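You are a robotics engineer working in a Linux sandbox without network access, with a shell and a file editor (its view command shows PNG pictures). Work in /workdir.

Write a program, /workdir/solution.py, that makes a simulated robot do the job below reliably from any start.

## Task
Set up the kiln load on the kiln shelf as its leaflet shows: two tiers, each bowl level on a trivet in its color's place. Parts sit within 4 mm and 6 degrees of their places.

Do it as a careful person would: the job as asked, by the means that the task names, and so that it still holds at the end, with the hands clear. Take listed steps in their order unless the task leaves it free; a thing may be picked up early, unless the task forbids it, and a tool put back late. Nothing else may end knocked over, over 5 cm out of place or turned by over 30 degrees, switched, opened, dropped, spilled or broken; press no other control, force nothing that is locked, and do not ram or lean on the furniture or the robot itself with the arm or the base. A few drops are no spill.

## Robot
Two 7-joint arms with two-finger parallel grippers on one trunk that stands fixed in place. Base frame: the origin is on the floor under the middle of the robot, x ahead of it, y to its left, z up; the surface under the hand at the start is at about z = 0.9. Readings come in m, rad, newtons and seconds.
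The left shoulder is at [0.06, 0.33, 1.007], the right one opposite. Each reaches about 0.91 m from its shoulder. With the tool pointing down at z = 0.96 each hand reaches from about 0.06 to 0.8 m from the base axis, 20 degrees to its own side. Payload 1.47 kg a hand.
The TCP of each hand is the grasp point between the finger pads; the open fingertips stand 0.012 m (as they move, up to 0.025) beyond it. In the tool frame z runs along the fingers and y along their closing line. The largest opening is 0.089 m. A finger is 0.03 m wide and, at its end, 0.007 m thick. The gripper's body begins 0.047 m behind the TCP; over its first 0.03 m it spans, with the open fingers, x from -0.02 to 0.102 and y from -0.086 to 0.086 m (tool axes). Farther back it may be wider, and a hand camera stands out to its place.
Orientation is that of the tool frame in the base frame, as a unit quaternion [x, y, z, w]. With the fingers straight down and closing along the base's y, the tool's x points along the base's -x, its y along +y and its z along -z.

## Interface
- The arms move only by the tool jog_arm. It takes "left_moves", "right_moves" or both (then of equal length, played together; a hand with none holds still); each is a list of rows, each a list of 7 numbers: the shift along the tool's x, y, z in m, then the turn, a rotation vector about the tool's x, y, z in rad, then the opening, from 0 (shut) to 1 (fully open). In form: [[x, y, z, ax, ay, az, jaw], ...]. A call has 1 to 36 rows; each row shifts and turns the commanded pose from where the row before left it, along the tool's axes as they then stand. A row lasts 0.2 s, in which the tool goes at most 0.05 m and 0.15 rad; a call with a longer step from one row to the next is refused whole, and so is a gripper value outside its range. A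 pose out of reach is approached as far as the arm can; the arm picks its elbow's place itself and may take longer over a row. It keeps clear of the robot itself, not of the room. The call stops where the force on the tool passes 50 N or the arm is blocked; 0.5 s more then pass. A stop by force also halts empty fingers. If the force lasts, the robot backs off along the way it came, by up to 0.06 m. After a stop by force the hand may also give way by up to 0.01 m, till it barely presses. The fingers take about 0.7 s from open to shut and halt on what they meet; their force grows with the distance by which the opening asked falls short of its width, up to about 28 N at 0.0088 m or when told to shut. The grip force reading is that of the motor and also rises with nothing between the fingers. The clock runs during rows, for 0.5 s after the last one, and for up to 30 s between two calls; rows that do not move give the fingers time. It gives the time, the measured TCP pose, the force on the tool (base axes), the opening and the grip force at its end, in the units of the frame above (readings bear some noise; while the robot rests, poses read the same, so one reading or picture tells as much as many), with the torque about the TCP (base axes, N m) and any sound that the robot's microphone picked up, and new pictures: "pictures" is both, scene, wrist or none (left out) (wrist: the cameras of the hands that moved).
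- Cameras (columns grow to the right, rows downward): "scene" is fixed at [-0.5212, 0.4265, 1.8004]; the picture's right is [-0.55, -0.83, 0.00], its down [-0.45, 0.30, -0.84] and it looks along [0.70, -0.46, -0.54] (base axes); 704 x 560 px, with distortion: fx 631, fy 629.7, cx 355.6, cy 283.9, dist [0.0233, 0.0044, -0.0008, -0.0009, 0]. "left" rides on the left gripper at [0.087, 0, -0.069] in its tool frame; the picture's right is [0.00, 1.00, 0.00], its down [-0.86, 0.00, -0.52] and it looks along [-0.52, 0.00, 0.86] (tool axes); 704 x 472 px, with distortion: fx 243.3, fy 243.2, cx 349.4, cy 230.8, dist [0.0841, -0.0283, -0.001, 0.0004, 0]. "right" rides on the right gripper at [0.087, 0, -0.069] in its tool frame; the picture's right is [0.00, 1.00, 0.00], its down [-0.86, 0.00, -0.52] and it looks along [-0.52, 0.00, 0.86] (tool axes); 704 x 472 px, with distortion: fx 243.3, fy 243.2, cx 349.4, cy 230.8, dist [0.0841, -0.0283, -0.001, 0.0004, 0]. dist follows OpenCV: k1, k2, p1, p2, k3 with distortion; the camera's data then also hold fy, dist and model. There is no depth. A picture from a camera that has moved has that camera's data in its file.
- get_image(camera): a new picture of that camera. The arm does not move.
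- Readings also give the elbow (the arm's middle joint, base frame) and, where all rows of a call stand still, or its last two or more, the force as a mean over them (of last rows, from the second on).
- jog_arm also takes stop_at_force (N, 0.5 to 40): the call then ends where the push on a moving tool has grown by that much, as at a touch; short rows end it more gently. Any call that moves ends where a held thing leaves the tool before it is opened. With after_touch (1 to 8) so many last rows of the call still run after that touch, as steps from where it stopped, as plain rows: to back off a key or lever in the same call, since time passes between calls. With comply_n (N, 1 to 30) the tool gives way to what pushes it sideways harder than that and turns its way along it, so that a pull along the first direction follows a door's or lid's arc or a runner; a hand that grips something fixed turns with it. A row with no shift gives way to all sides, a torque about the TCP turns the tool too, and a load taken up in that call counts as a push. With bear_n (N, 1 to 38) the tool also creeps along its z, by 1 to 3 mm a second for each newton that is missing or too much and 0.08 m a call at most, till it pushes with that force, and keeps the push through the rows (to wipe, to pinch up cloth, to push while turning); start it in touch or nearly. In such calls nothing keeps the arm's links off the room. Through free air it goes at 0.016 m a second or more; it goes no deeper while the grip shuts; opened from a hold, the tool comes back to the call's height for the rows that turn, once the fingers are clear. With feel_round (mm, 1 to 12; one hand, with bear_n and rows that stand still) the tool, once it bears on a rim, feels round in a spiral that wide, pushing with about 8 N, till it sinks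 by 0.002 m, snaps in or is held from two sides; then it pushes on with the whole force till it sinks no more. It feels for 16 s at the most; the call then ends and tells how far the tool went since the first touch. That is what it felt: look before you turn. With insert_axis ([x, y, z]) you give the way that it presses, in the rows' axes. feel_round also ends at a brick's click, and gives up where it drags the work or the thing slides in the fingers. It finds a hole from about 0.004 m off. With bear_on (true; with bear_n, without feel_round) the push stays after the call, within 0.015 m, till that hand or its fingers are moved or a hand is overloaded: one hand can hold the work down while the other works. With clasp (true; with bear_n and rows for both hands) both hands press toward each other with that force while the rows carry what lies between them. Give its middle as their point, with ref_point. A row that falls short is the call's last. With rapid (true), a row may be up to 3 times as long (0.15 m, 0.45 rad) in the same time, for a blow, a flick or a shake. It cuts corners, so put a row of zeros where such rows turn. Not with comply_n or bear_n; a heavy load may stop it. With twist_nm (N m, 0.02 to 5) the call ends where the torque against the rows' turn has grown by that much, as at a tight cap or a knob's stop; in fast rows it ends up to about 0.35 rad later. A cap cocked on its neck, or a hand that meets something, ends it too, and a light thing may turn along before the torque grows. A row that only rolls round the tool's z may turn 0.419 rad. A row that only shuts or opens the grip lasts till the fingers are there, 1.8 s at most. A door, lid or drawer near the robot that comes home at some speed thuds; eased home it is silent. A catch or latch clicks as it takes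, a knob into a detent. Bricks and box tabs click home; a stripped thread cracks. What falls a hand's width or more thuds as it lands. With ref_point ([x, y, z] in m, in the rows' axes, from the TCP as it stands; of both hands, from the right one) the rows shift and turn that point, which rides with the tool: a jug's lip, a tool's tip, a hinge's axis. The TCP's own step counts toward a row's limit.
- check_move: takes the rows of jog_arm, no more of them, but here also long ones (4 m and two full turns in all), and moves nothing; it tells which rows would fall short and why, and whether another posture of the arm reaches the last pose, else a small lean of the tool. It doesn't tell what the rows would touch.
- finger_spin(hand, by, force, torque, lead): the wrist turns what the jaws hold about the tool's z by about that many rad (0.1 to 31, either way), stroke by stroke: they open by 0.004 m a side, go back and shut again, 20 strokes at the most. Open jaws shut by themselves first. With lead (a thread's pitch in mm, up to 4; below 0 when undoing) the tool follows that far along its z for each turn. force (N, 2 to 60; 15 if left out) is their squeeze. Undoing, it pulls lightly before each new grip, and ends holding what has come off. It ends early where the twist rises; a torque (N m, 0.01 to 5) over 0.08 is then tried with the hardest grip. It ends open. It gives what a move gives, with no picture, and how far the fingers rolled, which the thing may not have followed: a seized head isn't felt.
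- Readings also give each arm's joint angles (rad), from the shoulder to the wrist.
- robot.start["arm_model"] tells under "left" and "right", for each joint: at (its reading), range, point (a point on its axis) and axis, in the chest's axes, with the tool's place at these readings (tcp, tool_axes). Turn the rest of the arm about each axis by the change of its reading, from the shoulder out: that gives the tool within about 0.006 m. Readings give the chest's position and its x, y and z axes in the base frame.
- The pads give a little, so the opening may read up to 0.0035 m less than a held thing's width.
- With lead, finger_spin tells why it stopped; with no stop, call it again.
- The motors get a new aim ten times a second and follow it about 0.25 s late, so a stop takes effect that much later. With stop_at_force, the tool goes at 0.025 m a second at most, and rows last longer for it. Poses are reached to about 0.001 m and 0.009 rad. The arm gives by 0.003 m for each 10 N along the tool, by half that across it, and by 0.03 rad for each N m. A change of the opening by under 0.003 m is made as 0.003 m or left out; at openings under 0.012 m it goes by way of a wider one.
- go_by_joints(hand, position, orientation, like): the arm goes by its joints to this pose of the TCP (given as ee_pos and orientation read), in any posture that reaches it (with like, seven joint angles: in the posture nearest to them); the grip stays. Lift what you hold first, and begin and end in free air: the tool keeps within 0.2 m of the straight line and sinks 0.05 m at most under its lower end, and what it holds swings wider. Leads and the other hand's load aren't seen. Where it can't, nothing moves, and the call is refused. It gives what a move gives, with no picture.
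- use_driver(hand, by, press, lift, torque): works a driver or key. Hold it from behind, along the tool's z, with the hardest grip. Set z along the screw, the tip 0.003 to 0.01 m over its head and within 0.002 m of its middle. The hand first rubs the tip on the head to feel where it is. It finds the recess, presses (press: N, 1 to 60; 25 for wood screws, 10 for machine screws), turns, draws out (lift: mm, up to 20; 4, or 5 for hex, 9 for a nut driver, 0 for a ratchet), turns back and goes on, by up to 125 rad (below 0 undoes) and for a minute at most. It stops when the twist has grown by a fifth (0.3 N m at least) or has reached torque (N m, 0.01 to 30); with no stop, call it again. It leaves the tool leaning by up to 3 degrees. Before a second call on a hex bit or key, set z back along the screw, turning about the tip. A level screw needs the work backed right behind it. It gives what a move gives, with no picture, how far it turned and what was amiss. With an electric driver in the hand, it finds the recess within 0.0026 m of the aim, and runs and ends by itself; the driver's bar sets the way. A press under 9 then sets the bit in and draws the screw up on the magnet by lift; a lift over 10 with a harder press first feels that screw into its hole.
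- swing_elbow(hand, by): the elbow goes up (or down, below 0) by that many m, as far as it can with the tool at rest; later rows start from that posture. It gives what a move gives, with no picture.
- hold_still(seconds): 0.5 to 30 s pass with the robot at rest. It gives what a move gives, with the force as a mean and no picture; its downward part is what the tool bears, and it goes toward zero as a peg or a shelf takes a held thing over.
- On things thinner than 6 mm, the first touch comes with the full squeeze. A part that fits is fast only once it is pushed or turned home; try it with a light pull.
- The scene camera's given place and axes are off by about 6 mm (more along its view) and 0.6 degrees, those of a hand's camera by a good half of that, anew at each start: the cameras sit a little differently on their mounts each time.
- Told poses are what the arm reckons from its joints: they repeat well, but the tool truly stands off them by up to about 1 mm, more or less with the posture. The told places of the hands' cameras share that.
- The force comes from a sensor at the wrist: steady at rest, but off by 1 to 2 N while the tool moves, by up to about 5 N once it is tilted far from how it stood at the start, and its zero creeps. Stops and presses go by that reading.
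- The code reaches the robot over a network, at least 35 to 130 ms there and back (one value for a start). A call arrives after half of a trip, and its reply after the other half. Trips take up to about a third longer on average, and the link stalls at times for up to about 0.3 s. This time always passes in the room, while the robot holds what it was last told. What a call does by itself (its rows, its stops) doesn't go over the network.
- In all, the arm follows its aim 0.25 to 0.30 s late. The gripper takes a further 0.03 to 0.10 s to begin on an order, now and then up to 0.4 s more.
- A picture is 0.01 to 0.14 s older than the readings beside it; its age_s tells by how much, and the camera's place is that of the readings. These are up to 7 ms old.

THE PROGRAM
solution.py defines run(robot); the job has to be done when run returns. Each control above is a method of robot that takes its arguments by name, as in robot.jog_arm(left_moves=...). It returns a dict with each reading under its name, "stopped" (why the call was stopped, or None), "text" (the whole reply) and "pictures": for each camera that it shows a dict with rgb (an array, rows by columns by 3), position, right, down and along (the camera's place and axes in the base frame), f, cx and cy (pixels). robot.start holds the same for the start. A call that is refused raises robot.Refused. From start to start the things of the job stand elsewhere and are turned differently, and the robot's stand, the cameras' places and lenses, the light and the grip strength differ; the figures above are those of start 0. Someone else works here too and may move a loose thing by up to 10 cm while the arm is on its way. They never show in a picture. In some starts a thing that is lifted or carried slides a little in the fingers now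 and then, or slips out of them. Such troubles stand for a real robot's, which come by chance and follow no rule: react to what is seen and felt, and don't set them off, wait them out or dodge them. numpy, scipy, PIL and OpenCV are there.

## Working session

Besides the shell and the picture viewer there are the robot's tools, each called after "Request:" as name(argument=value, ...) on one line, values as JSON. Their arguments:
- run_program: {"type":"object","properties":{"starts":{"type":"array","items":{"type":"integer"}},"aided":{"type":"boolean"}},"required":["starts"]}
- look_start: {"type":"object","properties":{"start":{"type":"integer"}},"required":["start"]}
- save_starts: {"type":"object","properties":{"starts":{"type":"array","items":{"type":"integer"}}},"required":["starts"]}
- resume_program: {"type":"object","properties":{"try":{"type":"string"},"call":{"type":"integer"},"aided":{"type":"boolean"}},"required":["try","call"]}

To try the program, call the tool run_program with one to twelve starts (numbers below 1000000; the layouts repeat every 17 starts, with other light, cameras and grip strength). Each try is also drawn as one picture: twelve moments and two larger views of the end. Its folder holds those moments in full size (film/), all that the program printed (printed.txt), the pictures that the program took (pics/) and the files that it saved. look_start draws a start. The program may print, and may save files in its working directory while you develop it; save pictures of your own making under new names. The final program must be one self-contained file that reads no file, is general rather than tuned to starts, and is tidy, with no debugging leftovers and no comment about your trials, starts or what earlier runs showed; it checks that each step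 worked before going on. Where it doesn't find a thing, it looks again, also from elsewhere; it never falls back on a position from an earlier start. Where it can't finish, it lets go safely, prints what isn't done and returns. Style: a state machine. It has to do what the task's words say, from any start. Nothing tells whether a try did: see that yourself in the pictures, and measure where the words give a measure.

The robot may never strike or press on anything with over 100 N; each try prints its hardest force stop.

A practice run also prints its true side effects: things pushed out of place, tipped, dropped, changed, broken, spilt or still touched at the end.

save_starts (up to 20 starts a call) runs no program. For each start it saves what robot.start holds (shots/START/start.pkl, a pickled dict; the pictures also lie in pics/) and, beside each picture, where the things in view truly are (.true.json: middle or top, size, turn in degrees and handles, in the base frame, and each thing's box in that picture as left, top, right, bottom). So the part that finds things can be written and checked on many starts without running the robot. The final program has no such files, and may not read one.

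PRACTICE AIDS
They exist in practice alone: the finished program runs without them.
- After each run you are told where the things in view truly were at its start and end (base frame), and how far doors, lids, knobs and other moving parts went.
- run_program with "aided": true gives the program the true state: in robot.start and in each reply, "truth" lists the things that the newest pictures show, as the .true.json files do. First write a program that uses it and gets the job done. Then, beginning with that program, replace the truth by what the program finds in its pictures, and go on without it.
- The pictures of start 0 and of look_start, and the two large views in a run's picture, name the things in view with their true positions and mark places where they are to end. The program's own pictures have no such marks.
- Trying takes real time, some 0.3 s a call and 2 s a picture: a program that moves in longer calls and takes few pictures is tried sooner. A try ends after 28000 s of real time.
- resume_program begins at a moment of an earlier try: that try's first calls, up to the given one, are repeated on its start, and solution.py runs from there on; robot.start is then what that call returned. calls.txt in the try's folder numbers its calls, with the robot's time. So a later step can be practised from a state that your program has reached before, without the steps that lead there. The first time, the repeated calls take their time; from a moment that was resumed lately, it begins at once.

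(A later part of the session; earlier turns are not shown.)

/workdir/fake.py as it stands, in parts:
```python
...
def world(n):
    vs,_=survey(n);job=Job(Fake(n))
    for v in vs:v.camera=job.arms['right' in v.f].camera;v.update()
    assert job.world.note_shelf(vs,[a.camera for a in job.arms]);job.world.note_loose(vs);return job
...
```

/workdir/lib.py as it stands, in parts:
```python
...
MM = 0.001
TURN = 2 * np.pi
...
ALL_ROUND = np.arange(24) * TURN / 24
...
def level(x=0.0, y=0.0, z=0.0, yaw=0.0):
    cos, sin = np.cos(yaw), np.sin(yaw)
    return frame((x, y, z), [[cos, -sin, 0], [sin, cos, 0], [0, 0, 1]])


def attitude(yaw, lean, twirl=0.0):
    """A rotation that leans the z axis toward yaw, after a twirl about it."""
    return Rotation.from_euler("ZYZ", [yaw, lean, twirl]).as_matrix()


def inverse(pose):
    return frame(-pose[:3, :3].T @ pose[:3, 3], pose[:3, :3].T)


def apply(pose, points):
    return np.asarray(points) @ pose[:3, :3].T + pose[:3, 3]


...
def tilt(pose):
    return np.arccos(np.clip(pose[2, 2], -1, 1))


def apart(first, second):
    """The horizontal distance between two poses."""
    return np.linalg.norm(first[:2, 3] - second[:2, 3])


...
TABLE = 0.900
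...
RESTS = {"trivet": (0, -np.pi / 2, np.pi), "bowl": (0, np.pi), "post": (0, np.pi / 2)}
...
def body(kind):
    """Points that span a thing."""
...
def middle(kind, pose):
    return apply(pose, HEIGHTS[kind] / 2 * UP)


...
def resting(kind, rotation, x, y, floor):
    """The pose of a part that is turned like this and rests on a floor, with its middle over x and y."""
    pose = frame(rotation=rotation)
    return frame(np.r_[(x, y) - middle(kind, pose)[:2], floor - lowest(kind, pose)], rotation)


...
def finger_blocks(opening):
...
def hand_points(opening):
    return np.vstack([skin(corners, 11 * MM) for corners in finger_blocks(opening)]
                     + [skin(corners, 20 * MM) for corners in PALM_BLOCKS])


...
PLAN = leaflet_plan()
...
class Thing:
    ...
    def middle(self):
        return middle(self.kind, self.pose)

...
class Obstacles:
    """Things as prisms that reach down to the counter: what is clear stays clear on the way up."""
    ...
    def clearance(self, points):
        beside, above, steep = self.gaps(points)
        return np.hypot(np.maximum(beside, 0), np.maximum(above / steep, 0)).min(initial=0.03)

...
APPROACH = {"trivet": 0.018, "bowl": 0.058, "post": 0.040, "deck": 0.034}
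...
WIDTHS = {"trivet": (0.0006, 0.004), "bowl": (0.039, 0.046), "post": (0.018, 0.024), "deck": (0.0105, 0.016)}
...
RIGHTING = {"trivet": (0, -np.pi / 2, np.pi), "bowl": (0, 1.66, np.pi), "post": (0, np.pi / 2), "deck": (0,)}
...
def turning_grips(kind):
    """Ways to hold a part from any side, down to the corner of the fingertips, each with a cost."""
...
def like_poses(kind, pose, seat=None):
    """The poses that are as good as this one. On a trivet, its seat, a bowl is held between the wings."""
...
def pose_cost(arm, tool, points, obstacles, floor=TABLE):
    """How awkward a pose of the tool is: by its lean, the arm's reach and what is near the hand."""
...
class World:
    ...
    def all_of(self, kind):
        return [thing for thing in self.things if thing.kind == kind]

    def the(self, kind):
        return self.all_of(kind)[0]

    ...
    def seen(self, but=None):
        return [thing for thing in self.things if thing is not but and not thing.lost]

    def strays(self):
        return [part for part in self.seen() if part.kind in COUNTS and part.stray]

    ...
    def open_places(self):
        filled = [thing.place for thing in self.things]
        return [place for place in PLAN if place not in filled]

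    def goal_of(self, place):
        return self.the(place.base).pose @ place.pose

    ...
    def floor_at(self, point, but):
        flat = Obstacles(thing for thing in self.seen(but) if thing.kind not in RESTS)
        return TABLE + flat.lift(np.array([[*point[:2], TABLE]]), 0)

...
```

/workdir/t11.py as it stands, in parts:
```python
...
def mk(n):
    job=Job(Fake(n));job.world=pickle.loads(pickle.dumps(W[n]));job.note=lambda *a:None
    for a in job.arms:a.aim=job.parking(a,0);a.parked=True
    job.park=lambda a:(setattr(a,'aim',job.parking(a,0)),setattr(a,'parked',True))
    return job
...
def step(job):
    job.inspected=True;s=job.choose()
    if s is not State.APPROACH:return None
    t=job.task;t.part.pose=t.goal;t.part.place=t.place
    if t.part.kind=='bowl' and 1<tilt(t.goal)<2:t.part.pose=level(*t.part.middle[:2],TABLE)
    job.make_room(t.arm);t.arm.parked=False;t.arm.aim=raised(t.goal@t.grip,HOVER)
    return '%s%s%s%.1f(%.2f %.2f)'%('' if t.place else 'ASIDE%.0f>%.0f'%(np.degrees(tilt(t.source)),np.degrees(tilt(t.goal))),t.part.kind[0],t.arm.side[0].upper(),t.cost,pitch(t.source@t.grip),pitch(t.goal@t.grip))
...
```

```bash
cd /workdir && grep -v "hyp\|free \|  base" runs/018_start11/log.txt | sed -n '/STOP/,$p' | cut -c1-200 | head -70; echo ...; grep -v "hyp\|free \|  base" runs/018_start11/log.txt | tail -12 | cut -c1-200
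```

```text
  143 STOP carry: forced drop
  143   recover [ 0.465 -0.081  0.975] 0.0359
  160 INSPECT [ 0.454 -0.065  0.91 ] right 4
  160   truth [('trivet', [0.37, 0.04, 0.91], 0), ('trivet', [0.484, -0.166, 0.921], 0)]
   review shelf  0.95 [0.4 -0.1 0.0|0.0 0.0 -0.0]  
   review post  0.81 [0.2 -0.2 -0.0|-0.0 -0.0 -0.0]  
   review trivet  0.92 [-0.0 -0.0 0.1|-0.0 0.0 -0.7]  
   review trivet  0.88 [-0.1 0.2 0.1|-0.0 0.0 -0.4] off [1.1 0.2 0.1|0.0 0.0 -120.9] 
   found trivet  0.81 [ 0.466 -0.068  0.913] tilt 90 from [ 0.454 -0.065  0.91 ]
  160 ASIDE trivet [ 0.54 -0.05] tilt 90>90 right cost 1.9 [ 0.471 -0.076] pitch 0.00 -0.00
  181   hover 0.70 [-0.0 0.0 0.5|0.1 0.0 -0.0] T[[0.484, -0.166, 0.921], 0]
  186   shut 1.5 0.69 [-0.4 -0.7 0.6|-0.3 0.4 -0.3] T[[0.484, -0.166, 0.921], 0]
  188   held 1.5 0.66 [-1.5 -0.0 -0.0|0.0 0.0 0.0] T[[0.484, -0.166, 0.921], 0]
  196   touch True [0.6 0.2 -0.4|-0.2 0.1 0.3] [-0.7, 0.2, 0.3] T[[0.484, -0.166, 0.921], 0]
  212 INSPECT [ 0.531 -0.044  0.912] right 4
   review post  0.86 [0.7 -0.1 -0.0|0.0 -0.0 -0.0]  
   review post  0.83 [-0.0 0.2 0.0|0.0 -0.0 0.0]  
   review trivet  0.87 [0.4 -0.3 0.1|0.0 -0.0 0.9] off [0.7 -0.0 0.1|0.0 0.0 -120.0] 
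   review trivet  0.83 [0.1 0.2 -1.0|-0.8 0.0 0.0]  
  212 ASIDE trivet [ 0.54 -0.05] tilt 90>90 right cost 1.9 [ 0.537 -0.053] pitch 0.00 -0.00
  232   hover 0.67 [-0.0 0.2 0.5|0.7 0.0 -0.0] T[[0.484, -0.166, 0.921], 0]
  237   shut 1.5 0.67 [-0.4 -0.5 0.6|-0.2 -0.2 -0.5] T[[0.484, -0.166, 0.921], 0]
  238   held 1.5 0.60 [-1.0 -0.0 0.0|0.0 0.0 0.0] T[[0.484, -0.166, 0.921], 0]
  246   touch True [-1.3 -0.2 -0.1|0.1 -0.1 -0.2] [-0.5, 0.0, 0.5] T[[0.484, -0.166, 0.921], 0]
  262 INSPECT [ 0.531 -0.044  0.912] right 4
   review post  0.87 [-0.1 -0.1 -0.0|0.0 -0.0 0.0]  
   review post  0.83 [0.1 -0.2 0.0|0.0 -0.0 0.0]  
   review trivet  0.86 [0.0 -0.0 0.1|-0.0 0.0 -0.2] off [0.7 -0.0 0.2|0.0 0.0 -120.2] 
   review trivet  0.82 [0.1 -0.4 -1.0|-0.4 0.0 0.0]  
  262 ASIDE trivet [ 0.54 -0.05] tilt 90>90 right cost 1.9 [ 0.536 -0.054] pitch 0.00 -0.00
  282   hover 0.68 [-0.0 0.2 0.5|0.5 0.0 0.0] T[[0.484, -0.166, 0.921], 0]
  286   shut 1.5 0.67 [0.2 -0.3 0.6|0.0 0.1 0.1] T[[0.484, -0.166, 0.921], 0]
  288   held 1.5 0.64 [-0.5 0.0 -0.0|0.0 0.0 0.0] T[[0.484, -0.166, 0.921], 0]
  295   touch True [-0.6 0.7 0.1|0.1 -0.0 -0.2] [0.0, 0.3, 0.5] T[[0.484, -0.166, 0.921], 0]
  311 INSPECT [ 0.531 -0.044  0.912] right 4
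   review post  0.87 [0.0 -0.0 -0.0|0.0 -0.0 0.0]  
   review post  0.84 [0.0 0.1 0.0|-0.0 0.0 0.0]  
   review trivet  0.89 [-0.2 0.1 0.1|-0.0 0.0 -0.1] off [0.8 0.1 0.3|0.0 0.0 -120.3] 
   review trivet  0.82 [0.1 0.2 -0.9|-0.6 0.0 0.0]  
  311 ASIDE trivet [ 0.54 -0.05] tilt 90>90 right cost 1.9 [ 0.537 -0.053] pitch 0.00 -0.00
  331   hover 0.69 [-0.0 0.1 0.4|0.2 0.0 -0.0] T[[0.484, -0.166, 0.921], 0]
  335   shut 1.5 0.69 [-0.1 -0.7 -0.5|0.0 0.2 0.3] T[[0.484, -0.166, 0.921], 0]
  337   held 1.5 0.63 [0.0 -0.0 -0.0|0.0 0.0 0.0] T[[0.484, -0.166, 0.921], 0]
  344   touch True [0.1 0.4 -0.2|-0.1 -0.5 0.1] [-0.3, -0.1, 0.3] T[[0.484, -0.166, 0.921], 0]
  360 INSPECT [ 0.531 -0.044  0.912] right 4
   review post  0.87 [-0.0 0.1 -0.0|0.0 -0.0 -0.0]  
   review post  0.84 [-0.1 -0.0 0.0|-0.0 -0.0 0.0]  
   review trivet  0.88 [0.0 -0.1 0.1|0.0 -0.0 0.1] off [0.7 0.1 0.3|-0.0 0.0 -120.2] 
   review trivet  0.83 [0.1 0.3 -0.5|-0.8 0.0 0.0]  
  360 ASIDE trivet [ 0.54 -0.05] tilt 90>90 right cost 1.9 [ 0.536 -0.053] pitch 0.00 -0.00
  380   hover 0.68 [-0.0 0.3 0.4|0.3 0.0 -0.0] T[[0.484, -0.166, 0.921], 0]
  385   shut 1.5 0.69 [0.4 -0.4 0.4|-0.1 -0.0 -0.2] T[[0.484, -0.166, 0.921], 0]
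  386 STOP carry: stopped in row 5 (right hand): the held thing left the tool; the commanded pose is now the measured one
  386   recover [ 0.531 -0.044  0.972] 0.0
  403 INSPECT [ 0.53  -0.044  0.91 ] right 4
  403   truth [('trivet', [0.484, -0.166, 0.921], 0)]
   review post  0.87 [0.1 0.0 -0.1|0.0 -0.0 0.0]  
   review post  0.84 [0.2 0.1 -0.0|0.0 0.0 0.0]  
   review trivet  0.89 [-0.2 0.1 0.1|-0.0 0.0 -0.1] off [0.9 0.2 0.4|0.0 0.0 -120.3] 
   found trivet  0.82 [ 0.503 -0.063  0.913] tilt 90 from [ 0.53  -0.044  0.91 ]
  403 ASIDE trivet [ 0.54 -0.05] tilt 90>90 right cost 1.9 [ 0.509 -0.071] pitch -0.00 -0.00
  424   hover 0.72 [0.0 0.6 -0.7|0.5 -0.0 0.0] T[[0.484, -0.166, 0.921], 0]
  428   shut 1.5 0.66 [-0.3 0.6 0.1|0.0 0.1 -0.1] T[[0.484, -0.166, 0.921], 0]
  429 STOP carry: stopped in row 4 (right hand): the held thing left the tool; the commanded pose is now the measured one
  429   recover [ 0.503 -0.064  0.993] 0.0
  446 INSPECT [ 0.504 -0.064  0.91 ] right 4
  446   truth [('trivet', [0.484, -0.166, 0.921], 0)]
   review post  0.85 [0.1 -0.1 0.0|0.0 -0.0 -0.0]  
   review shelf  0.93 [0.0 -0.1 0.1|0.0 0.0 0.1]  
   review post  0.85 [-0.1 -0.2 0.0|-0.0 -0.0 0.0]  
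...
   review trivet  0.90 [0.0 0.2 -0.0|-0.0 0.0 -0.1] off [1.1 0.2 0.6|0.0 0.0 -120.6] 
   review trivet  0.81 [0.1 0.4 -1.2|-0.8 0.0 0.0]  
  840 ASIDE trivet [ 0.54 -0.05] tilt 90>90 right cost 1.9 [ 0.537 -0.053] pitch 0.00 -0.00
  859   hover 0.67 [-0.0 -0.0 0.5|0.2 -0.0 -0.0] T[[0.484, -0.166, 0.921], 0]
  864   shut 1.5 0.68 [-0.3 -0.5 0.9|0.1 0.1 0.2] T[[0.484, -0.166, 0.921], 0]
  865   held 1.5 0.63 [-0.0 0.0 -0.0|0.0 0.0 0.0] T[[0.484, -0.166, 0.921], 0]
  873   touch True [-0.0 0.1 0.3|-0.0 0.1 0.2] [-0.2, -0.2, 0.5] T[[0.484, -0.166, 0.921], 0]
  889 INSPECT [ 0.531 -0.044  0.912] right 4
   review post  0.86 [-0.1 -0.0 0.0|0.0 -0.0 -0.0]  
   review post  0.85 [-0.1 -0.1 0.0|0.0 -0.0 0.0]  
   review trivet  0.89 [-0.1 -0.2 0.0|0.0 -0.0 0.3] off [1.0 0.4 0.7|0.0 0.0 -120.3] 
   review trivet  0.83 [0.1 -0.1 -0.7|-0.7 0.0 0.0]  
```

```bash
cd /workdir && for s in 7 12 13 14; do echo == $s; grep  "STOP\|found\|ASIDE\|VACATE\|LOST\|SEARCH\|truth" runs/018_start$s/log.txt | cut -c1-220 | head -60; done; cat t11.py | head -60; cat fake.py
```

```text
== 7
   97 STOP carry: forced drop
  115   truth [('trivet', [0.394, -0.208, 0.919], 90), ('trivet', [0.435, -0.05, 0.91], 0)]
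   found trivet  0.78 [ 0.394 -0.207  0.913] tilt 90 from [ 0.462 -0.188  0.91 ]
  115 ASIDE trivet [ 0.36 -0.14] tilt 90>0 right cost 9.2 [ 0.398 -0.216] pitch -0.87 0.70
  138   truth [('trivet', [0.394, -0.208, 0.919], 90)]
   found trivet  0.75 [ 0.394 -0.207  0.913] tilt 90 from [ 0.394 -0.207  0.913]
  138 ASIDE trivet [ 0.36 -0.14] tilt 90>0 right cost 9.2 [ 0.398 -0.217] pitch 0.70 -0.87
  236 STOP carry: forced drop
  254   truth [('trivet', [0.546, -0.223, 0.921], 0), ('trivet', [0.476, -0.172, 0.923], 5), ('trivet', [0.435, -0.05, 0.91], 0), ('trivet', [0.554, -0.162, 0.921], 0)]
   found trivet  0.86 [ 0.479 -0.166  0.923] tilt 6 from [ 0.482 -0.161  0.91 ]
  434 STOP carry: forced drop
  450   truth [('post', [0.646, -0.05, 0.927], 0), ('post', [0.587, -0.123, 0.936], 0), ('post', [0.528, -0.109, 0.941], 0)]
   found post  0.78 [ 0.528 -0.108  0.942] tilt 0 from [ 0.547 -0.16   0.928]
  510 STOP carry: forced drop
  526   truth [('post', [0.443, -0.124, 0.936], 0), ('post', [0.447, -0.299, 0.92], 111), ('post', [0.587, -0.266, 0.936], 0)]
   found post  0.73 [ 0.447 -0.298  0.92 ] tilt 69 from [ 0.443 -0.266  0.928]
  526 ASIDE post [ 0.36 -0.29] tilt 69>0 right cost 7.4 [ 0.437 -0.321] pitch 0.50 -0.70
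== 12
  581 STOP carry: forced drop
  601   truth []
   found trivet  0.68 [0.545 0.253 0.91 ] tilt 180 from [0.562 0.147 1.036]
  601 ASIDE trivet [0.55 0.04] tilt 180>90 left cost 9.8 [0.545 0.253] pitch 0.70 -0.87
  651   truth [('trivet', [0.538, 0.252, 0.91], 0)]
   found trivet  0.83 [0.544 0.254 0.91 ] tilt 0 from [0.545 0.253 0.91 ]
  745 STOP carry: forced drop
  762   truth [('bowl', [0.548, -0.112, 0.929], 0), ('bowl', [0.55, -0.178, 0.929], 0), ('bowl', [0.483, -0.112, 0.929], 0), ('bowl', [0.481, -0.177, 0.929], 0), ('bowl', [0.563, -0.146, 0.983], 0)]
   found bowl purple 0.83 [ 0.451 -0.318  0.91 ] tilt 180 from [ 0.498 -0.243  0.91 ]
  762 ASIDE bowl [ 0.35 -0.16] tilt 180>95 right cost 9.3 [ 0.451 -0.318] pitch -0.87 0.61
   review bowl purple 0.35 [0.6 -5.9 -6.6|-2.6 -0.0 -0.2]  LOST
   found bowl purple 0.92 [ 0.326 -0.155  0.91 ] tilt 0 from [ 0.36  -0.16   0.923]
== 13
   98 STOP carry: forced drop
  116   truth [('trivet', [0.452, -0.136, 0.921], 0)]
   found trivet  0.87 [ 0.448 -0.138  0.921] tilt 0 from [ 0.445 -0.135  0.91 ]
  150 STOP carry: forced drop
  168   truth [('trivet', [0.44, -0.032, 0.924], 0), ('trivet', [0.453, -0.135, 0.921], 0)]
   found trivet  0.91 [ 0.435 -0.033  0.924] tilt 0 from [ 0.41  -0.081  0.91 ]
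  279 STOP carry: forced drop
  296   truth [('bowl', [0.449, -0.137, 0.929], 0), ('bowl', [0.4, -0.152, 0.924], 0)]
   found bowl yellow 0.90 [ 0.4   -0.153  0.924] tilt 0 from [ 0.382 -0.129  0.91 ]
  296   VACATE trivet for the yellow bowl
  296 ASIDE bowl [0.34 0.06] tilt 0>95 right cost 14.6 [ 0.4   -0.153] pitch -1.05 0.61
   review bowl yellow 0.36 [0.8 5.1 -9.1|-0.2 0.0 -0.0]  LOST
   found bowl yellow 0.91 [0.324 0.071 0.91 ] tilt 0 from [0.353 0.055 0.923]
  431 STOP carry: forced drop
  447   truth [('bowl', [0.586, -0.434, 0.91], 0), ('bowl', [0.538, -0.446, 0.91], 0)]
   found bowl blue 0.93 [ 0.586 -0.434  0.91 ] tilt 0 from [ 0.57  -0.362  0.91 ]
  565 STOP carry: forced drop
  583   truth [('post', [0.592, 0.152, 0.911], 90), ('post', [0.5, -0.037, 0.936], 0)]
   found post  0.83 [0.592 0.152 0.911] tilt 90 from [0.549 0.086 0.928]
  583 ASIDE post [0.6  0.09] tilt 90>0 left cost 9.3 [0.588 0.18 ] pitch 0.70 -0.87
  722 STOP carry: forced drop
  746   truth [('trivet', [0.431, -0.106, 0.977], 8), ('trivet', [0.396, -0.06, 0.921], 0), ('trivet', [0.387, -0.126, 0.921], 0), ('trivet', [0.453, -0.135, 0.921], 0)]
  837 SEARCH
  862   truth [('trivet', [0.431, -0.106, 0.977], 8), ('trivet', [0.396, -0.06, 0.921], 0), ('trivet', [0.387, -0.126, 0.921], 0), ('trivet', [0.453, -0.135, 0.921], 0), ('trivet', [0.461, -0.068, 0.921], 0)]
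  884   truth [('trivet', [0.431, -0.106, 0.977], 8), ('trivet', [0.396, -0.06, 0.921], 0), ('trivet', [0.387, -0.126, 0.921], 0), ('trivet', [0.453, -0.135, 0.921], 0), ('trivet', [0.461, -0.068, 0.921], 0)]
  992 SEARCH
 1015   truth [('trivet', [0.431, -0.106, 0.977], 8), ('trivet', [0.396, -0.06, 0.921], 0), ('trivet', [0.387, -0.126, 0.921], 0), ('trivet', [0.453, -0.135, 0.921], 0), ('trivet', [0.461, -0.068, 0.921], 0)]
 1060   truth [('trivet', [0.431, -0.106, 0.977], 8), ('trivet', [0.396, -0.06, 0.921], 0), ('trivet', [0.387, -0.126, 0.921], 0), ('trivet', [0.453, -0.135, 0.921], 0), ('trivet', [0.461, -0.068, 0.921], 0)]
 1168 SEARCH
 1191   truth [('trivet', [0.431, -0.106, 0.977], 8), ('trivet', [0.396, -0.06, 0.921], 0), ('trivet', [0.387, -0.126, 0.921], 0), ('trivet', [0.453, -0.135, 0.921], 0), ('trivet', [0.461, -0.068, 0.921], 0)]
== 14
  124 STOP carry: forced drop
  142   truth [('trivet', [0.32, -0.109, 0.91], 90), ('trivet', [0.473, -0.053, 0.921], 0)]
   found trivet  0.74 [ 0.321 -0.115  0.913] tilt 90 from [ 0.394 -0.099  0.91 ]
  142 ASIDE trivet [ 0.3  -0.07] tilt 90>90 right cost 1.9 [ 0.331 -0.114] pitch 0.00 -0.00
  200 ASIDE trivet [ 0.29 -0.07] tilt 90>0 right cost 9.1 [ 0.297 -0.071] pitch 0.70 -0.87
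  361 STOP carry: forced drop
  378   truth [('bowl', [0.476, -0.049, 0.929], 0), ('bowl', [0.529, -0.23, 0.92], 0)]
   found bowl yellow 0.92 [ 0.529 -0.23   0.921] tilt 0 from [ 0.51  -0.194  0.91 ]
  425 STOP carry: forced drop
  443   truth [('bowl', [0.553, -0.418, 0.91], 0), ('bowl', [0.489, -0.442, 0.91], 0)]
   found bowl green 0.93 [ 0.553 -0.418  0.91 ] tilt 0 from [ 0.538 -0.381  0.91 ]
  509 STOP carry: forced drop
  528   truth [('post', [0.515, -0.011, 0.936], 0), ('post', [0.52, 0.081, 0.927], 0)]
   found post  0.83 [ 0.515 -0.011  0.938] tilt 0 from [ 0.515 -0.011  0.928]
  564 STOP carry: forced drop
  582   truth [('post', [0.514, -0.01, 0.936], 0), ('post', [0.63, -0.051, 0.911], 90)]
   found post  0.81 [ 0.63  -0.051  0.911] tilt 90 from [ 0.517 -0.051  0.928]
from fake import *
from collections import Counter
W=pickle.load(open('worlds.pkl','rb'))
def mk(n):
    job=Job(Fake(n));job.world=pickle.loads(pickle.dumps(W[n]));job.note=lambda *a:None
    for a in job.arms:a.aim=job.parking(a,0);a.parked=True
    job.park=lambda a:(setattr(a,'aim',job.parking(a,0)),setattr(a,'parked',True))
    return job
pitch = lambda T: np.arcsin((T[:3, 2] @ [np.cos(tool_yaw(T)), np.sin(tool_yaw(T)), 0]))
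def step(job):
    job.inspected=True;s=job.choose()
    if s is not State.APPROACH:return None
    t=job.task;t.part.pose=t.goal;t.part.place=t.place
    if t.part.kind=='bowl' and 1<tilt(t.goal)<2:t.part.pose=level(*t.part.middle[:2],TABLE)
    job.make_room(t.arm);t.arm.parked=False;t.arm.aim=raised(t.goal@t.grip,HOVER)
    return '%s%s%s%.1f(%.2f %.2f)'%('' if t.place else 'ASIDE%.0f>%.0f'%(np.degrees(tilt(t.source)),np.degrees(tilt(t.goal))),t.part.kind[0],t.arm.side[0].upper(),t.cost,pitch(t.source@t.grip),pitch(t.goal@t.grip))
if __name__=='__main__':
  for n in map(int,sys.argv[1:]) if sys.argv[1:] else range(17):
    job=mk(n);t0=time.time();out=[]
    while job.world.open_places():
        r=step(job);out.append(r or 'FAIL '+job.world.open_places()[0].name)
        if not r:break
    print(n,' '.join(out).replace('(0.00 0.00)','').replace('(-0.00 -0.00)',''),'%.0fs'%(time.time()-t0))
from dev import *
class Fake:
    class Refused(Exception):pass
    def __init__(s,n):s.start=pickle.load(open('shots/%d/start.pkl'%n,'rb'))
    def check_move(s,**k):return {'text':'ok'}
def world(n):
    vs,_=survey(n);job=Job(Fake(n))
    for v in vs:v.camera=job.arms['right' in v.f].camera;v.update()
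    assert job.world.note_shelf(vs,[a.camera for a in job.arms]);job.world.note_loose(vs);return job
if __name__=='__main__':
  W={};ims=[]
  for n in range(17):
    t=time.time();job=world(n);w=W[n]=job.world;print(n,len(w.things),len(w.spots),'%.1f'%(time.time()-t),end='; ')
  pickle.dump(W,open('worlds.pkl','wb'))
```

```bash
cd /workdir && tail -22 runs/018_start14/log.txt | cut -c1-300; grep -c refused runs/018_start1[14]/log.txt; grep -n "check:" runs/018_start11/log.txt | head -5 | cut -c1-330; ls t1[2-4].py; cat t12.py | head -40
```

```text
  556   hover 0.65 [0.0 -0.2 -0.0|0.0 -0.0 -0.0] T<0.2 -0.1 -0.1|-178.0 t0>
  561   shut 22.0 0.64 [0.1 0.0 -0.1|0.0 0.0 0.1] T<0.0 -0.2 -0.1|-178.0 t0>
  564 STOP carry: forced drop
  564   recover [ 0.517 -0.051  1.035] 0.0581
  582 INSPECT [ 0.517 -0.051  0.928] right 4
  582   truth [('post', [0.514, -0.01, 0.936], 0), ('post', [0.63, -0.051, 0.911], 90)]
     free shelf [0.89 0.89] [0.1 -0.0 0.0|0.1 0.1 -0.0]
   review shelf  0.89 [0.3 0.3 0.0|0.0 -0.0 0.1]  
     free post [0.81 0.81] [-0.7 0.0 -0.2|-0.1 0.9 0.0]
   review post  0.81 [-0.1 0.3 0.0|-0.0 0.0 0.0] off [-0.8 -0.2 0.0|0.0 0.0 -165.0] 
     free bowl [0.93 0.92] [0.1 0.1 1.0|-0.4 -0.9 -0.0]
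   review bowl blue 0.93 [-0.2 -0.1 0.1|-0.0 -0.0 0.0] off [-0.0 0.9 0.1|-0.0 -0.0 -120.0] 
     free bowl [0.92 0.9 ] [0.3 0.0 0.6|-0.3 -0.6 0.1]
   review bowl red 0.92 [-0.1 -0.0 0.1|-0.0 -0.0 0.0] off [0.4 -0.1 0.1|-0.0 0.0 0.0] 
     free bowl [0.92 0.9 ] [0.5 -0.6 1.0|-1.7 -0.7 -0.0]
   review bowl yellow 0.92 [-0.2 -0.1 0.1|0.0 0.0 0.0] off [-0.8 0.6 0.1|0.0 0.0 0.0] 
     free bowl [0.93 0.93] [-0.5 0.4 0.6|1.3 1.2 -0.0]
   review bowl green 0.93 [0.0 0.1 0.1|0.0 0.0 0.0] off [1.0 -1.6 0.1|-0.0 0.0 120.0] 
     hyp post 0.81 [ 0.514 -0.01   0.938] tilt 0 False
     hyp post 0.81 [ 0.63  -0.051  0.911] tilt 90 True
     free post [0.81 0.81] [0.1 -0.4 -0.0|-0.2 -0.1 0.1]
   found post  0.81 [ 0.63  -0.051  0.911] tilt 90 from [ 0.517 -0.051  0.928]
runs/018_start11/log.txt:0
runs/018_start14/log.txt:0
t12.py
t13.py
t14.py
from dev import *
from scipy.optimize import minimize
vs=runviews('012_start6',[390,394,397,399,402])
ms=[]
for v in vs:
    c=np.log(v.rgb+5);a=c[...,0]+c[...,2]-2*c[...,1];ms.append(a)
print([ms[1][int(p[1]),int(p[0])] for p in [vs[1].project(np.array([[.441,-.5,.91]]))[0]]])
zs=np.array([0,2,4,7,10,13,16,20.])
def sil(v,x):
    pts=np.vstack([circle(r*MM,(20-z)*MM+.9,90,ANY)[:,:3]+[x[0],x[1],0] for z,r in zip(zs,x[2:])])
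    p=v.project(pts);S=4;im=np.zeros((472*S,704*S),np.uint8)
    cv2.fillConvexPoly(im,cv2.convexHull(np.int32(((p+.5)*S-.5)*16)),255,8,4);return cv2.resize(im,(704,472),interpolation=cv2.INTER_AREA)/255
for v,a in zip(vs,ms):
    m=(cv2.GaussianBlur(a,(0,0),.7)>.3).astype(np.uint8);n,l,st,ce=cv2.connectedComponentsWithStats(m);k=1+np.argmax(st[1:,4]);v.m=l==k;print(st[k],ce[k])
def loss(x,vv):return sum(np.abs(sil(v,x)-v.m).sum() for v in vv)
best=None
for name,r in dict(a=13+9*np.sqrt(1-(1-zs/20)**2),b=13+9*(1-(1-zs/20)**2),c=13+9*np.sqrt(zs/20),d=13+9*np.sin(zs/20*np.pi/2),e=13+9*(zs/20)**.65,f=13+9*zs/20).items():
    tot=[]
    for v in vs:
        o=minimize(lambda q:loss(np.r_[q/1000,r],[v]),[441,-501],method='Nelder-Mead',options=dict(xatol=.05,fatol=.5,initial_simplex=[[441,-501],[446,-501],[441,-496]]));tot.append(o.fun)
    print(name,np.round(r,1),np.round(tot),o.x)
ims=[]
for v in vs+runviews('012_start6',[388]):
    p=v.project(np.array([[.441,-.501,.91]]))[0] if hasattr(v,'m') else np.array([55,255.]);x,y=np.int32(p)
    ims.append(cv2.resize(np.uint8(v.rgb[y-50:y+50,x-55:x+55,::-1]),None,fx=4,fy=4,interpolation=cv2.INTER_CUBIC))
tile(ims,3)
```

```bash
cd /workdir && cat dev.py | head -60; timeout 560 python fake.py
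```

```text
import json,glob,time,sys,os,pickle
from lib import *
np.set_printoptions(precision=4,suppress=True,linewidth=200)
MT={'left':[.085,-.0008,-.069],'right':[.0867,-.0007,-.0692]}
def load(f,mounts,opening=.089):
    c=json.load(open(f[:-4]+'.json'));c['rgb']=cv2.imread(f)[...,::-1];h='left' if 'left' in f else 'right'
    R=np.array([c['right'],c['down'],c['along']]).T;u,_,v=np.linalg.svd(R)
    m=frame(MT[h],np.array([[0,1,0],[-.8555,0,-.5178],[-.5178,0,.8555]]).T)
    v=View(c,mounts[h=="right"],frame(c['position'],u@v)@inverse(m),opening);v.f=f;return v
def survey(n):
    d='runs/%s_start%d/pics/'%('008' if n<9 else '009',n);mounts=[Camera(),Camera()]
    return [load(f,mounts) for f in sorted(glob.glob(d+'*t.png')) if '/000' not in f],mounts
def truth(n):
    T={}
    for f in glob.glob('shots/%d/pics/*.true.json'%n):
        for t in json.load(open(f))['things']:T[(t['name'],tuple(t['centre']))]=t
    out=[]
    for t in T.values():
        k=t['name'].split()[-1];y=np.radians(t['yaw']+90);c=np.array(t['centre'])
        if k=='trivet':c[:2]-=.0063*np.array([np.cos(y),np.sin(y)])
        out.append((k,t['name'].split()[0],level(c[0],c[1],.9,y)))
    return out
def draw(v,items,scale=1):
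    im=cv2.resize(np.uint8(v.rgb[...,::-1]),None,fx=scale,fy=scale,interpolation=cv2.INTER_CUBIC)
    for k,T in items:
        e=outline_in(v,k,T);p=v.project(apply(T,e[:,:3]))
        if len(p):
          for q,s in zip(p,v.sees(p)):
            if abs(q).max()<3000:cv2.circle(im,tuple(np.int32(((q+.5)*scale-.5)*16)),10,(0,255,0) if s else (0,0,255),-1,16,4)
    return im
def tile(ims,cols,f='v.png'):
    h=max(i.shape[0] for i in ims);w=max(i.shape[1] for i in ims)
    ims=[cv2.copyMakeBorder(i,0,h-i.shape[0],0,w-i.shape[1],0) for i in ims]
    while len(ims)%cols:ims.append(ims[0]*0)
    cv2.imwrite(f,np.vstack([np.hstack(ims[i:i+cols]) for i in range(0,len(ims),cols)]))
def calsurvey(n):
    sh,m=pickle.load(open('cal.pkl','rb'))[n];vs,mounts=survey(n)
    for a,b in zip(mounts,m):a.mount=b.copy()
    for v in vs:v.update()
    return vs,sh
def runviews(run,nums,opening=.089):
    import re
    f=[x for x in ('runs/%s/log.txt'%run,'runs/%s/printed.txt'%run) if os.path.exists(x)][0]
    l=[x for x in open(f) if ' things ' in x][-1];m=eval(l.split('things')[1]);cams=[Camera(),Camera()]
    for c,v in zip(cams,m):c.mount=np.array(v)/1000
    return [load(glob.glob('runs/%s/pics/%03d_*t.png'%(run,n))[0],cams,opening) for n in nums]
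0 22 79 7.1; 1 22 103 6.5; 2 22 105 6.3; 3 22 80 6.1; 4 20 71 6.2; 5 22 62 6.1; 6 22 110 6.1; 7 22 92 6.1; 8 22 74 6.4; 9 22 157 6.5; 10 22 105 6.5; 11 22 103 6.5; 12 21 51 5.8; 13 21 54 5.4; 14 22 73 5.5; 15 22 57 5.4; 16 22 79 5.1; 
```

```bash
cd /workdir && cat > t31.py <<'E'
from t11 import *
import io,contextlib
def prefill(job,k):
    w=job.world
    for pl in PLAN[:k]:
        c=[p for p in w.all_of(pl.kind) if p.place is None and p.colour==pl.colour]
        p=min(c,key=lambda p:apart(p.pose,w.the('shelf').pose));g=w.goal_of(pl)
        p.pose=g;p.place=pl
def scenario(seed,kinds=('trivet','post','bowl')):
    rng=np.random.default_rng(seed)
    while True:
        n=rng.choice([0,1,2,3,5,6,7,8,9,10,11,14,15,16]);k=rng.integers(19)
        if PLAN[k].kind not in kinds:continue
        job=mk(n);prefill(job,k);w=job.world;pl=PLAN[k]
        c=[p for p in w.all_of(pl.kind) if p.place is None and p.colour==pl.colour];p=c[rng.integers(len(c))]
        s=rng.random();xy=(1-s)*p.middle[:2]+s*w.goal_of(pl)[:2,3]+rng.normal(0,.045,2)
        fl=w.floor_at(xy,p);lean=rng.choice(RESTS[pl.kind] if fl>TABLE+.001 else RESTS[pl.kind][1:])
        pose=resting(pl.kind,attitude(rng.random()*TURN,lean),*xy,fl)
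        pts=apply(pose,body(pl.kind))
        if Obstacles(w.seen(but=p),above=fl+.004).clearance(pts)<.001 or np.ptp([w.floor_at(q,p) for q in pts[::7]])>.001 or xy[0]<.22:continue
        p.pose=pose;return n,k,job,p
def sim(seed,kinds):
    n,k,job,p=scenario(seed,kinds);out=[];head='%d n%d k%d %s %s tilt%.0f yaw%.0f'%(seed,n,k,p.kind,np.round(p.middle,3),np.degrees(tilt(p.pose)),np.degrees(np.arctan2(p.pose[1,2],p.pose[0,2])))
    for i in range(9):
        with contextlib.redirect_stdout(io.StringIO()):r=step(job)
        out.append(r or 'FAIL')
        if not r or (not job.world.strays() and PLAN[k+1 if k<18 else k] not in job.world.open_places()[1:] and PLAN[:k+1]==[x for x in PLAN[:k+1] if x not in job.world.open_places()]):break
    else:out.append('LOOP')
    return head,out
if __name__=='__main__':
    a,b=map(int,sys.argv[1:3]);kinds=sys.argv[3:] or ('trivet','post','bowl');c=Counter()
    for seed in range(a,b):
        t=time.time();head,out=sim(seed,kinds);key=out[-1] if out[-1] in('FAIL','LOOP') else len(out);c[head.split()[3],key]+=1
        if key in('FAIL','LOOP') or len(out)>4:print(head,' '.join(o.split('(')[0] for o in out),'%.0fs'%(time.time()-t),flush=True)
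    print(sorted(c.items(),key=str))
E
export OMP_NUM_THREADS=1; (timeout 570 python t31.py 0 40 > f1.txt 2>&1 &) ; timeout 570 python t31.py 40 80 > f2.txt 2>&1; sleep 3; cat f1.txt f2.txt
```

```text
5 n10 k15 trivet [0.49  0.057 0.91 ] tilt180 yaw138 ASIDE180>180tL2.5 ASIDE180>180tL2.0 ASIDE180>180tL2.0 ASIDE180>180tL2.0 ASIDE180>180tL2.0 ASIDE180>180tL2.0 ASIDE180>180tL2.0 ASIDE180>180tL2.0 ASIDE180>180tL2.0 LOOP 31s
15 n16 k13 trivet [0.551 0.21  0.912] tilt90 yaw124 ASIDE90>90tL4.0 ASIDE90>90tL1.7 ASIDE90>90tL1.7 ASIDE90>90tL1.7 ASIDE90>90tL1.7 ASIDE90>90tL1.7 ASIDE90>90tL1.7 ASIDE90>90tL1.7 ASIDE90>90tL1.7 LOOP 103s
16 n15 k15 trivet [0.515 0.222 0.91 ] tilt180 yaw-5 ASIDE180>90tR9.7 ASIDE90>90tR1.7 ASIDE90>90tR1.7 ASIDE90>90tR1.7 ASIDE90>90tR1.7 ASIDE90>90tR1.7 ASIDE90>90tR1.7 ASIDE90>90tR1.7 ASIDE90>90tR1.7 LOOP 155s
18 n11 k14 trivet [ 0.414 -0.03   0.91 ] tilt180 yaw3 ASIDE180>90tL9.4 ASIDE90>90tL1.7 ASIDE90>90tL1.7 ASIDE90>90tL1.7 ASIDE90>90tL1.7 ASIDE90>90tL1.7 ASIDE90>90tL1.7 ASIDE90>90tL1.7 ASIDE90>90tL1.7 LOOP 214s
42 n11 k14 trivet [0.352 0.182 0.91 ] tilt180 yaw-26 ASIDE180>90tL10.0 ASIDE90>90tL2.5 ASIDE90>90tL1.7 ASIDE90>90tL1.7 ASIDE90>90tL1.7 ASIDE90>90tL1.7 ASIDE90>90tL1.7 ASIDE90>90tL1.7 ASIDE90>90tL1.7 LOOP 186s
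43 n6 k0 trivet [ 0.229 -0.066  0.913] tilt90 yaw91 ASIDE90>90tL3.0 ASIDE90>90tL1.8 ASIDE90>90tL1.8 ASIDE90>90tL1.8 ASIDE90>90tL1.8 ASIDE90>90tL1.8 ASIDE90>90tL1.8 ASIDE90>90tL1.8 ASIDE90>90tL1.8 LOOP 170s
45 n7 k14 trivet [ 0.517 -0.035  0.912] tilt90 yaw73 ASIDE90>90tL2.1 ASIDE90>90tL1.7 ASIDE90>90tL1.7 ASIDE90>90tL1.7 ASIDE90>90tL1.7 ASIDE90>90tL1.7 ASIDE90>90tL1.7 ASIDE90>90tL1.7 ASIDE90>90tL1.7 LOOP 81s
48 n16 k13 trivet [0.594 0.227 0.91 ] tilt180 yaw-127 ASIDE180>90tL10.4 ASIDE90>90tL1.7 ASIDE90>90tL1.7 ASIDE90>90tL1.7 ASIDE90>90tL1.7 ASIDE90>90tL1.7 ASIDE90>90tL1.7 ASIDE90>90tL1.7 ASIDE90>90tL1.7 LOOP 104s
```

```bash
cd /workdir && cat > t32.py <<'E'
from t31 import *
kind=sys.argv[1]
job=mk(16);w=job.world;w.things=[t for t in w.things if t.kind in('shelf',)];w.things[0].pose=level(2,2,.9)
pts=np.vstack([hand_points(APPROACH[kind]), *finger_blocks(WIDTHS[kind][1])]);O=Obstacles([])
def ok(tool):
    lean, roll = np.pi - tilt(tool), abs(tool[2, 1])
    return not(lean > 1.1 or roll > 0.5 or (pts @ tool[2, :3]).min() + tool[2, 3] < TABLE + 1.2 * MM)
L=RIGHTING[kind]
for a,b in [(a,b) for a in L for b in L if L.index(a)>L.index(b)]:
    G=[]
    for c,g in turning_grips(kind):
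        S=[p for p in like_poses(kind,resting(kind,attitude(0,a),0,0,TABLE))]
        e=resting(kind,attitude(0,b),0,0,TABLE)
        for i,p in enumerate(S):
            if ok(p@g) and ok(e@g):G.append((c,inverse(S[0])@p@g,p@g,e@g,i))
    print('lean',a,b,len(G),[(c,i,round(pitch(s),2),round(pitch(e),2),round(abs(s[2,1]),2)) for c,_,s,e,i in G][:12])
    if not G:continue
    for xy in ((.35,0),(.45,0),(.55,0),(.65,0),(.35,-.3),(.5,-.3),(.65,-.3),(.5,-.6)):
        row=[]
        for yaw in ALL_ROUND:
            p=like_poses(kind,resting(kind,attitude(yaw,a),*xy,TABLE))[0]
            row.append(min(pose_cost(arm,p@g,pts,O) for arm in job.arms for _,g,*_ in G))
        print(xy,' '.join('%3.0f'%r if r<99 else '  .' for r in row))
E
python t32.py trivet | sed 's/np.float64//g'; python t32.py post| sed 's/np.float64//g';python t32.py bowl| sed 's/np.float64//g'
```

```text
lean -1.5707963267948966 0 8 [(2, 0, (-1.05), (0.52), (0.0)), (2, 0, (-0.87), (0.7), (0.0)), (2.5, 0, (-1.05), (0.52), (0.0)), (2.5, 0, (-0.87), (0.7), (0.0)), (2, 0, (0.52), (-1.05), (0.0)), (2, 0, (0.7), (-0.87), (0.0)), (2.5, 0, (0.52), (-1.05), (0.0)), (2.5, 0, (0.7), (-0.87), (0.0))]
(0.35, 0)   1   1   1   1   1   1   1   1   1   1   1   1   1   1   1   1   1   1   1   1   1   1   1   1
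(0.45, 0)   1   1   1   1   1   1   1   1   1   1   1   1   1   1   1   1   1   1   1   1   1   1   1   1
(0.55, 0)   2   1   1   1   1   1   1   1   1   1   2   .   .   .   2   1   1   1   1   1   1   1   1   1
(0.65, 0)   2   1   1   1   2   1   1   1   .   .   .   .   .   .   .   .   .   1   1   1   2   1   1   1
(0.35, -0.3)   1   3   2   1   1   1   1   1   1   1   1   1   1   1   1   1   1   1   1   1   1   1   1   1
(0.5, -0.3)   3   4   2   1   1   1   1   1   1   1   1   1   1   1   1   1   1   1   1   1   1   1   1   2
(0.65, -0.3)   4   4   2   1   1   1   1   1   3   .   .   .   .   .   .   .   .   1   1   1   1   1   2   2
(0.5, -0.6)   2   1   1   1   1   1   1   1   2   3   3   3   2   1   1   1   1   1   1   1   2   4   4   2
lean 3.141592653589793 0 0 []
lean 3.141592653589793 -1.5707963267948966 18 [(2, 0, (0.7), (-0.87), (0.0)), (2, 1, (0.7), (-0.87), (0.0)), (2, 2, (0.7), (-0.87), (0.0)), (2.5, 0, (0.7), (-0.87), (0.0)), (2.5, 1, (0.7), (-0.87), (0.0)), (2.5, 2, (0.7), (-0.87), (0.0)), (2, 0, (-1.05), (0.52), (0.0)), (2, 1, (-1.05), (0.52), (0.0)), (2, 2, (-1.05), (0.52), (0.0)), (2, 0, (-0.87), (0.7), (0.0)), (2, 1, (-0.87), (0.7), (0.0)), (2, 2, (-0.87), (0.7), (0.0))]
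(0.35, 0)   2   2   2   2   2   2   2   2   2   2   2   2   2   2   2   2   2   2   2   2   2   2   2   2
(0.45, 0)   2   2   2   2   2   2   2   2   2   2   2   2   2   2   2   2   2   2   2   2   2   2   2   2
(0.55, 0)   2   2   2   2   2   2   2   2   2   2   2   2   2   2   2   2   2   2   2   2   2   2   2   2
(0.65, 0)   3   2   2   2   3   2   2   2   3   2   2   2   3   2   2   2   3   2   2   2   3   2   2   2
(0.35, -0.3)   2   2   2   2   2   2   2   2   2   2   2   2   2   2   2   2   2   2   2   2   2   2   2   2
(0.5, -0.3)   2   2   2   2   2   2   2   2   2   2   2   2   2   2   2   2   2   2   2   2   2   2   2   2
(0.65, -0.3)   4   3   2   2   2   2   2   2   4   3   2   2   2   2   2   2   4   3   2   2   2   2   2   2
(0.5, -0.6)   2   2   2   2   2   2   2   2   2   2   2   2   2   2   2   2   2   2   2   2   2   2   2   2
lean 1.5707963267948966 0 104 [(2, 12, (0.52), (-1.05), (0.0)), (2, 24, (0.52), (-1.05), (0.0)), (2, 0, (0.52), (-1.05), (0.0)), (2, 36, (0.52), (-1.05), (0.0)), (1.5, 12, (0.52), (-1.05), (0.0)), (1.5, 24, (0.52), (-1.05), (0.0)), (1.5, 12, (0.7), (-0.87), (0.0)), (1.5, 24, (0.7), (-0.87), (0.0)), (1.5, 0, (0.52), (-1.05), (0.0)), (1.5, 36, (0.52), (-1.05), (0.0)), (1.5, 0, (0.7), (-0.87), (0.0)), (1.5, 36, (0.7), (-0.87), (0.0))]
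(0.35, 0)   1   1   1   1   1   1   1   1   1   1   1   1   1   1   1   1   1   1   1   1   1   1   1   1
(0.45, 0)   1   1   1   1   1   1   1   1   1   1   1   1   1   1   1   1   1   1   1   1   1   1   1   1
(0.55, 0)   2   1   1   1   1   1   1   1   1   1   1   1   2   1   1   1   1   1   1   1   1   1   1   1
(0.65, 0)   2   1   1   1   2   1   1   1   2   1   1   1   2   1   1   1   2   1   1   1   2   1   1   1
(0.35, -0.3)   1   1   1   1   1   1   1   1   1   1   1   1   1   1   1   1   1   1   1   1   1   1   1   1
(0.5, -0.3)   1   1   1   1   1   1   1   1   1   1   1   1   1   1   1   1   1   1   1   1   1   1   1   1
(0.65, -0.3)   2   2   2   1   1   1   1   1   1   1   2   2   2   2   2   1   1   1   1   1   1   1   2   2
(0.5, -0.6)   1   1   1   1   1   1   1   1   2   2   2   2   1   1   1   1   1   1   1   1   2   2   2   2
lean 1.66 0 24 [(1.3, 0, (-0.96), (0.7), (0.0)), (1.3, 12, (0.79), (-0.87), (0.0)), (1.3, 12, (-0.96), (0.7), (0.0)), (1.3, 0, (0.79), (-0.87), (0.0)), (2, 0, (-0.96), (0.7), (0.0)), (2, 11, (0.62), (-1.05), (0.26)), (2, 12, (0.61), (-1.05), (0.0)), (2, 13, (0.62), (-1.05), (0.26)), (2, 11, (0.79), (-0.87), (0.26)), (2, 12, (0.79), (-0.87), (0.0)), (2, 13, (0.79), (-0.87), (0.26)), (2, 12, (-0.96), (0.7), (0.0))]
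(0.35, 0)   2   2   2   2   2   2   2   2   2   2   2   2   2   2   2   2   2   2   2   2   2   2   2   2
(0.45, 0)   2   2   2   2   2   2   2   2   2   2   2   2   2   2   2   2   2   2   2   2   2   2   2   2
(0.55, 0)   .   4   4   2   2   2   2   2   2   2   2   2   2   2   2   2   2   2   2   2   2   2   4   4
(0.65, 0)   .   .   .   5   4   2   2   2   2   2   2   2   2   2   2   2   2   2   2   2   4   5   .   .
(0.35, -0.3)   2   2   2   2   2   2   2   2   2   2   2   2   2   3   2   2   2   2   2   2   2   2   2   2
(0.5, -0.3)   2   2   2   2   2   2   2   2   2   2   2   2   3   4   2   2   2   2   2   2   2   2   2   2
(0.65, -0.3)   .   .   .   .   4   2   2   2   2   2   2   3   5   5   2   2   2   2   2   2   4   5   .   .
(0.5, -0.6)   3   2   2   2   2   2   2   2   2   5   5   3   2   2   2   2   2   2   2   2   4   5   .   5
lean 3.141592653589793 0 0 []
lean 3.141592653589793 1.66 48 [(2.5, 0, (-1.05), (0.43), (0.0)), (2.5, 1, (-1.05), (0.43), (0.0)), (2.5, 2, (-1.05), (0.43), (0.0)), (2.5, 3, (-1.05), (0.43), (0.0)), (2.5, 4, (-1.05), (0.43), (0.0)), (2.5, 5, (-1.05), (0.43), (0.0)), (2.5, 6, (-1.05), (0.43), (0.0)), (2.5, 7, (-1.05), (0.43), (0.0)), (2.5, 8, (-1.05), (0.43), (0.0)), (2.5, 9, (-1.05), (0.43), (0.0)), (2.5, 10, (-1.05), (0.43), (0.0)), (2.5, 11, (-1.05), (0.43), (0.0))]
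(0.35, 0)   4   4   4   4   4   4   4   4   4   4   4   4   4   4   4   4   4   4   4   4   4   4   4   4
(0.45, 0)   4   4   4   4   4   4   4   4   4   4   4   4   4   4   4   4   4   4   4   4   4   4   4   4
(0.55, 0)   4   4   4   4   4   4   4   4   4   4   4   4   4   4   4   4   4   4   4   4   4   4   4   4
(0.65, 0)   4   4   4   4   4   4   4   4   4   4   4   4   4   4   4   4   4   4   4   4   4   4   4   4
(0.35, -0.3)   4   4   4   4   4   4   4   4   4   4   4   4   4   4   4   4   4   4   4   4   4   4   4   4
(0.5, -0.3)   4   4   4   4   4   4   4   4   4   4   4   4   4   4   4   4   4   4   4   4   4   4   4   4
(0.65, -0.3)   4   4   4   4   4   4   4   4   4   4   4   4   4   4   4   4   4   4   4   4   4   4   4   4
(0.5, -0.6)   4   4   4   4   4   4   4   4   4   4   4   4   4   4   4   4   4   4   4   4   4   4   4   4
```

```bash
cd /workdir && for d in runs/01[0-8]_*; do n=$(grep -c "STOP.*\(left the tool\|slipped\)" $d/log.txt 2>/dev/null); g=$(grep -c " shut " $d/log.txt 2>/dev/null); echo -n "$(basename $d):$n/$g  "; done; echo; grep -h -B3 "STOP.*\(left the tool\|slipped\)" runs/01[0-6]_*/log.txt | grep -v "hover\|base" | cut -c1-130
```

```text
011_start0:/  011_start1:/  011_start8:/  012_start0:/  012_start1:/  012_start2:/  012_start3:/  012_start4:/  012_start5:/  012_start6:/  012_start7:/  013_start10:0/31  013_start13:3/32  013_start15:1/21  013_start2:0/26  014_start15:/  015_start10:1/23  015_start13:0/20  015_start15:0/22  015_start2:0/21  016_start0:0/20  016_start1:0/19  016_start3:0/19  016_start4:0/19  016_start5:0/19  016_start6:1/21  017_start11:0/3  017_start7:0/1  017_start8:0/7  017_start9:0/26  018_start11:2/18  018_start12:0/22  018_start13:0/22  018_start14:0/16  018_start7:0/25  018_start8:0/12  
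  188 yellow bowl right cost 0.5 [ 0.639 -0.458] pitch 0.00 0.00
  198   shut 42.4 0.74 [-0.3 0.4 0.5|-0.1 -0.2 0.2] free [-0.3 -0.0 0.4|0.0 -0.2 -0.0] T<0.1 -0.9 -0.0|-75.0 t0>
  199 STOP carry: stopped in row 4 (right hand): the held thing left the tool; the commanded pose is now the measured one
--
  369 front right post left cost 0.4 [0.645 0.139] pitch -0.00 -0.00
  378   shut 21.6 0.69 [-0.5 -0.5 -0.1|-0.3 -0.0 -0.0] free [1.7 0.0 -1.9|-0.1 -0.1 0.0] T<0.5 0.5 0.1|169.0 t0>
  380 STOP carry: stopped in row 5 (left hand): the held thing left the tool; the commanded pose is now the measured one
--
 1524 ASIDE trivet [0.48 0.04] tilt 17>0 left cost 2.0 [ 0.381 -0.073] pitch 0.30 0.00
 1540   shut 1.7 0.77 [0.8 -0.7 -0.4|-0.3 0.0 -0.9] free [-0.4 -0.1 0.7|0.1 0.1 -0.0] T<-4.9 -0.0 -2.0|1.3 t16>
 1541 STOP carry: stopped in row 5 (left hand): the held thing left the tool; the commanded pose is now the measured one
--
  166 trivet for the yellow bowl right cost 0.2 [0.326 0.104] pitch 0.00 -0.00
  174   shut 1.7 0.80 [1.3 0.5 -0.4|0.3 -0.1 0.7] free [-1.2 -0.1 1.4|0.1 2.5 -0.1] T<-0.6 -1.3 -0.0|-0.7 t0>
  175 STOP carry: stopped in row 4 (right hand): the held thing left the tool; the commanded pose is now the measured one
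--
  288 green bowl right cost 0.9 [ 0.727 -0.541] pitch -0.15 -0.15
  299   shut 43.7 0.73 [-2.3 0.8 0.3|0.2 -0.2 -0.3] free [-0.3 -0.4 0.1|0.0 -0.0 0.0] T<1.5 -0.0 -0.0|-177.0 t0>
  303 STOP carry: stopped in row 17 (right hand): the held thing left the tool; the commanded pose is now the measured one
--
  154 trivet for the green bowl right cost 0.1 [0.279 0.04 ] pitch 0.00 -0.00
  162   shut 1.6 0.75 [0.5 -0.5 0.1|0.4 -0.0 -0.7] T[[0.303, -0.018, 0.91], 0]
  165 STOP carry: stopped in row 9 (right hand): the held thing left the tool; the commanded pose is now the measured one
```

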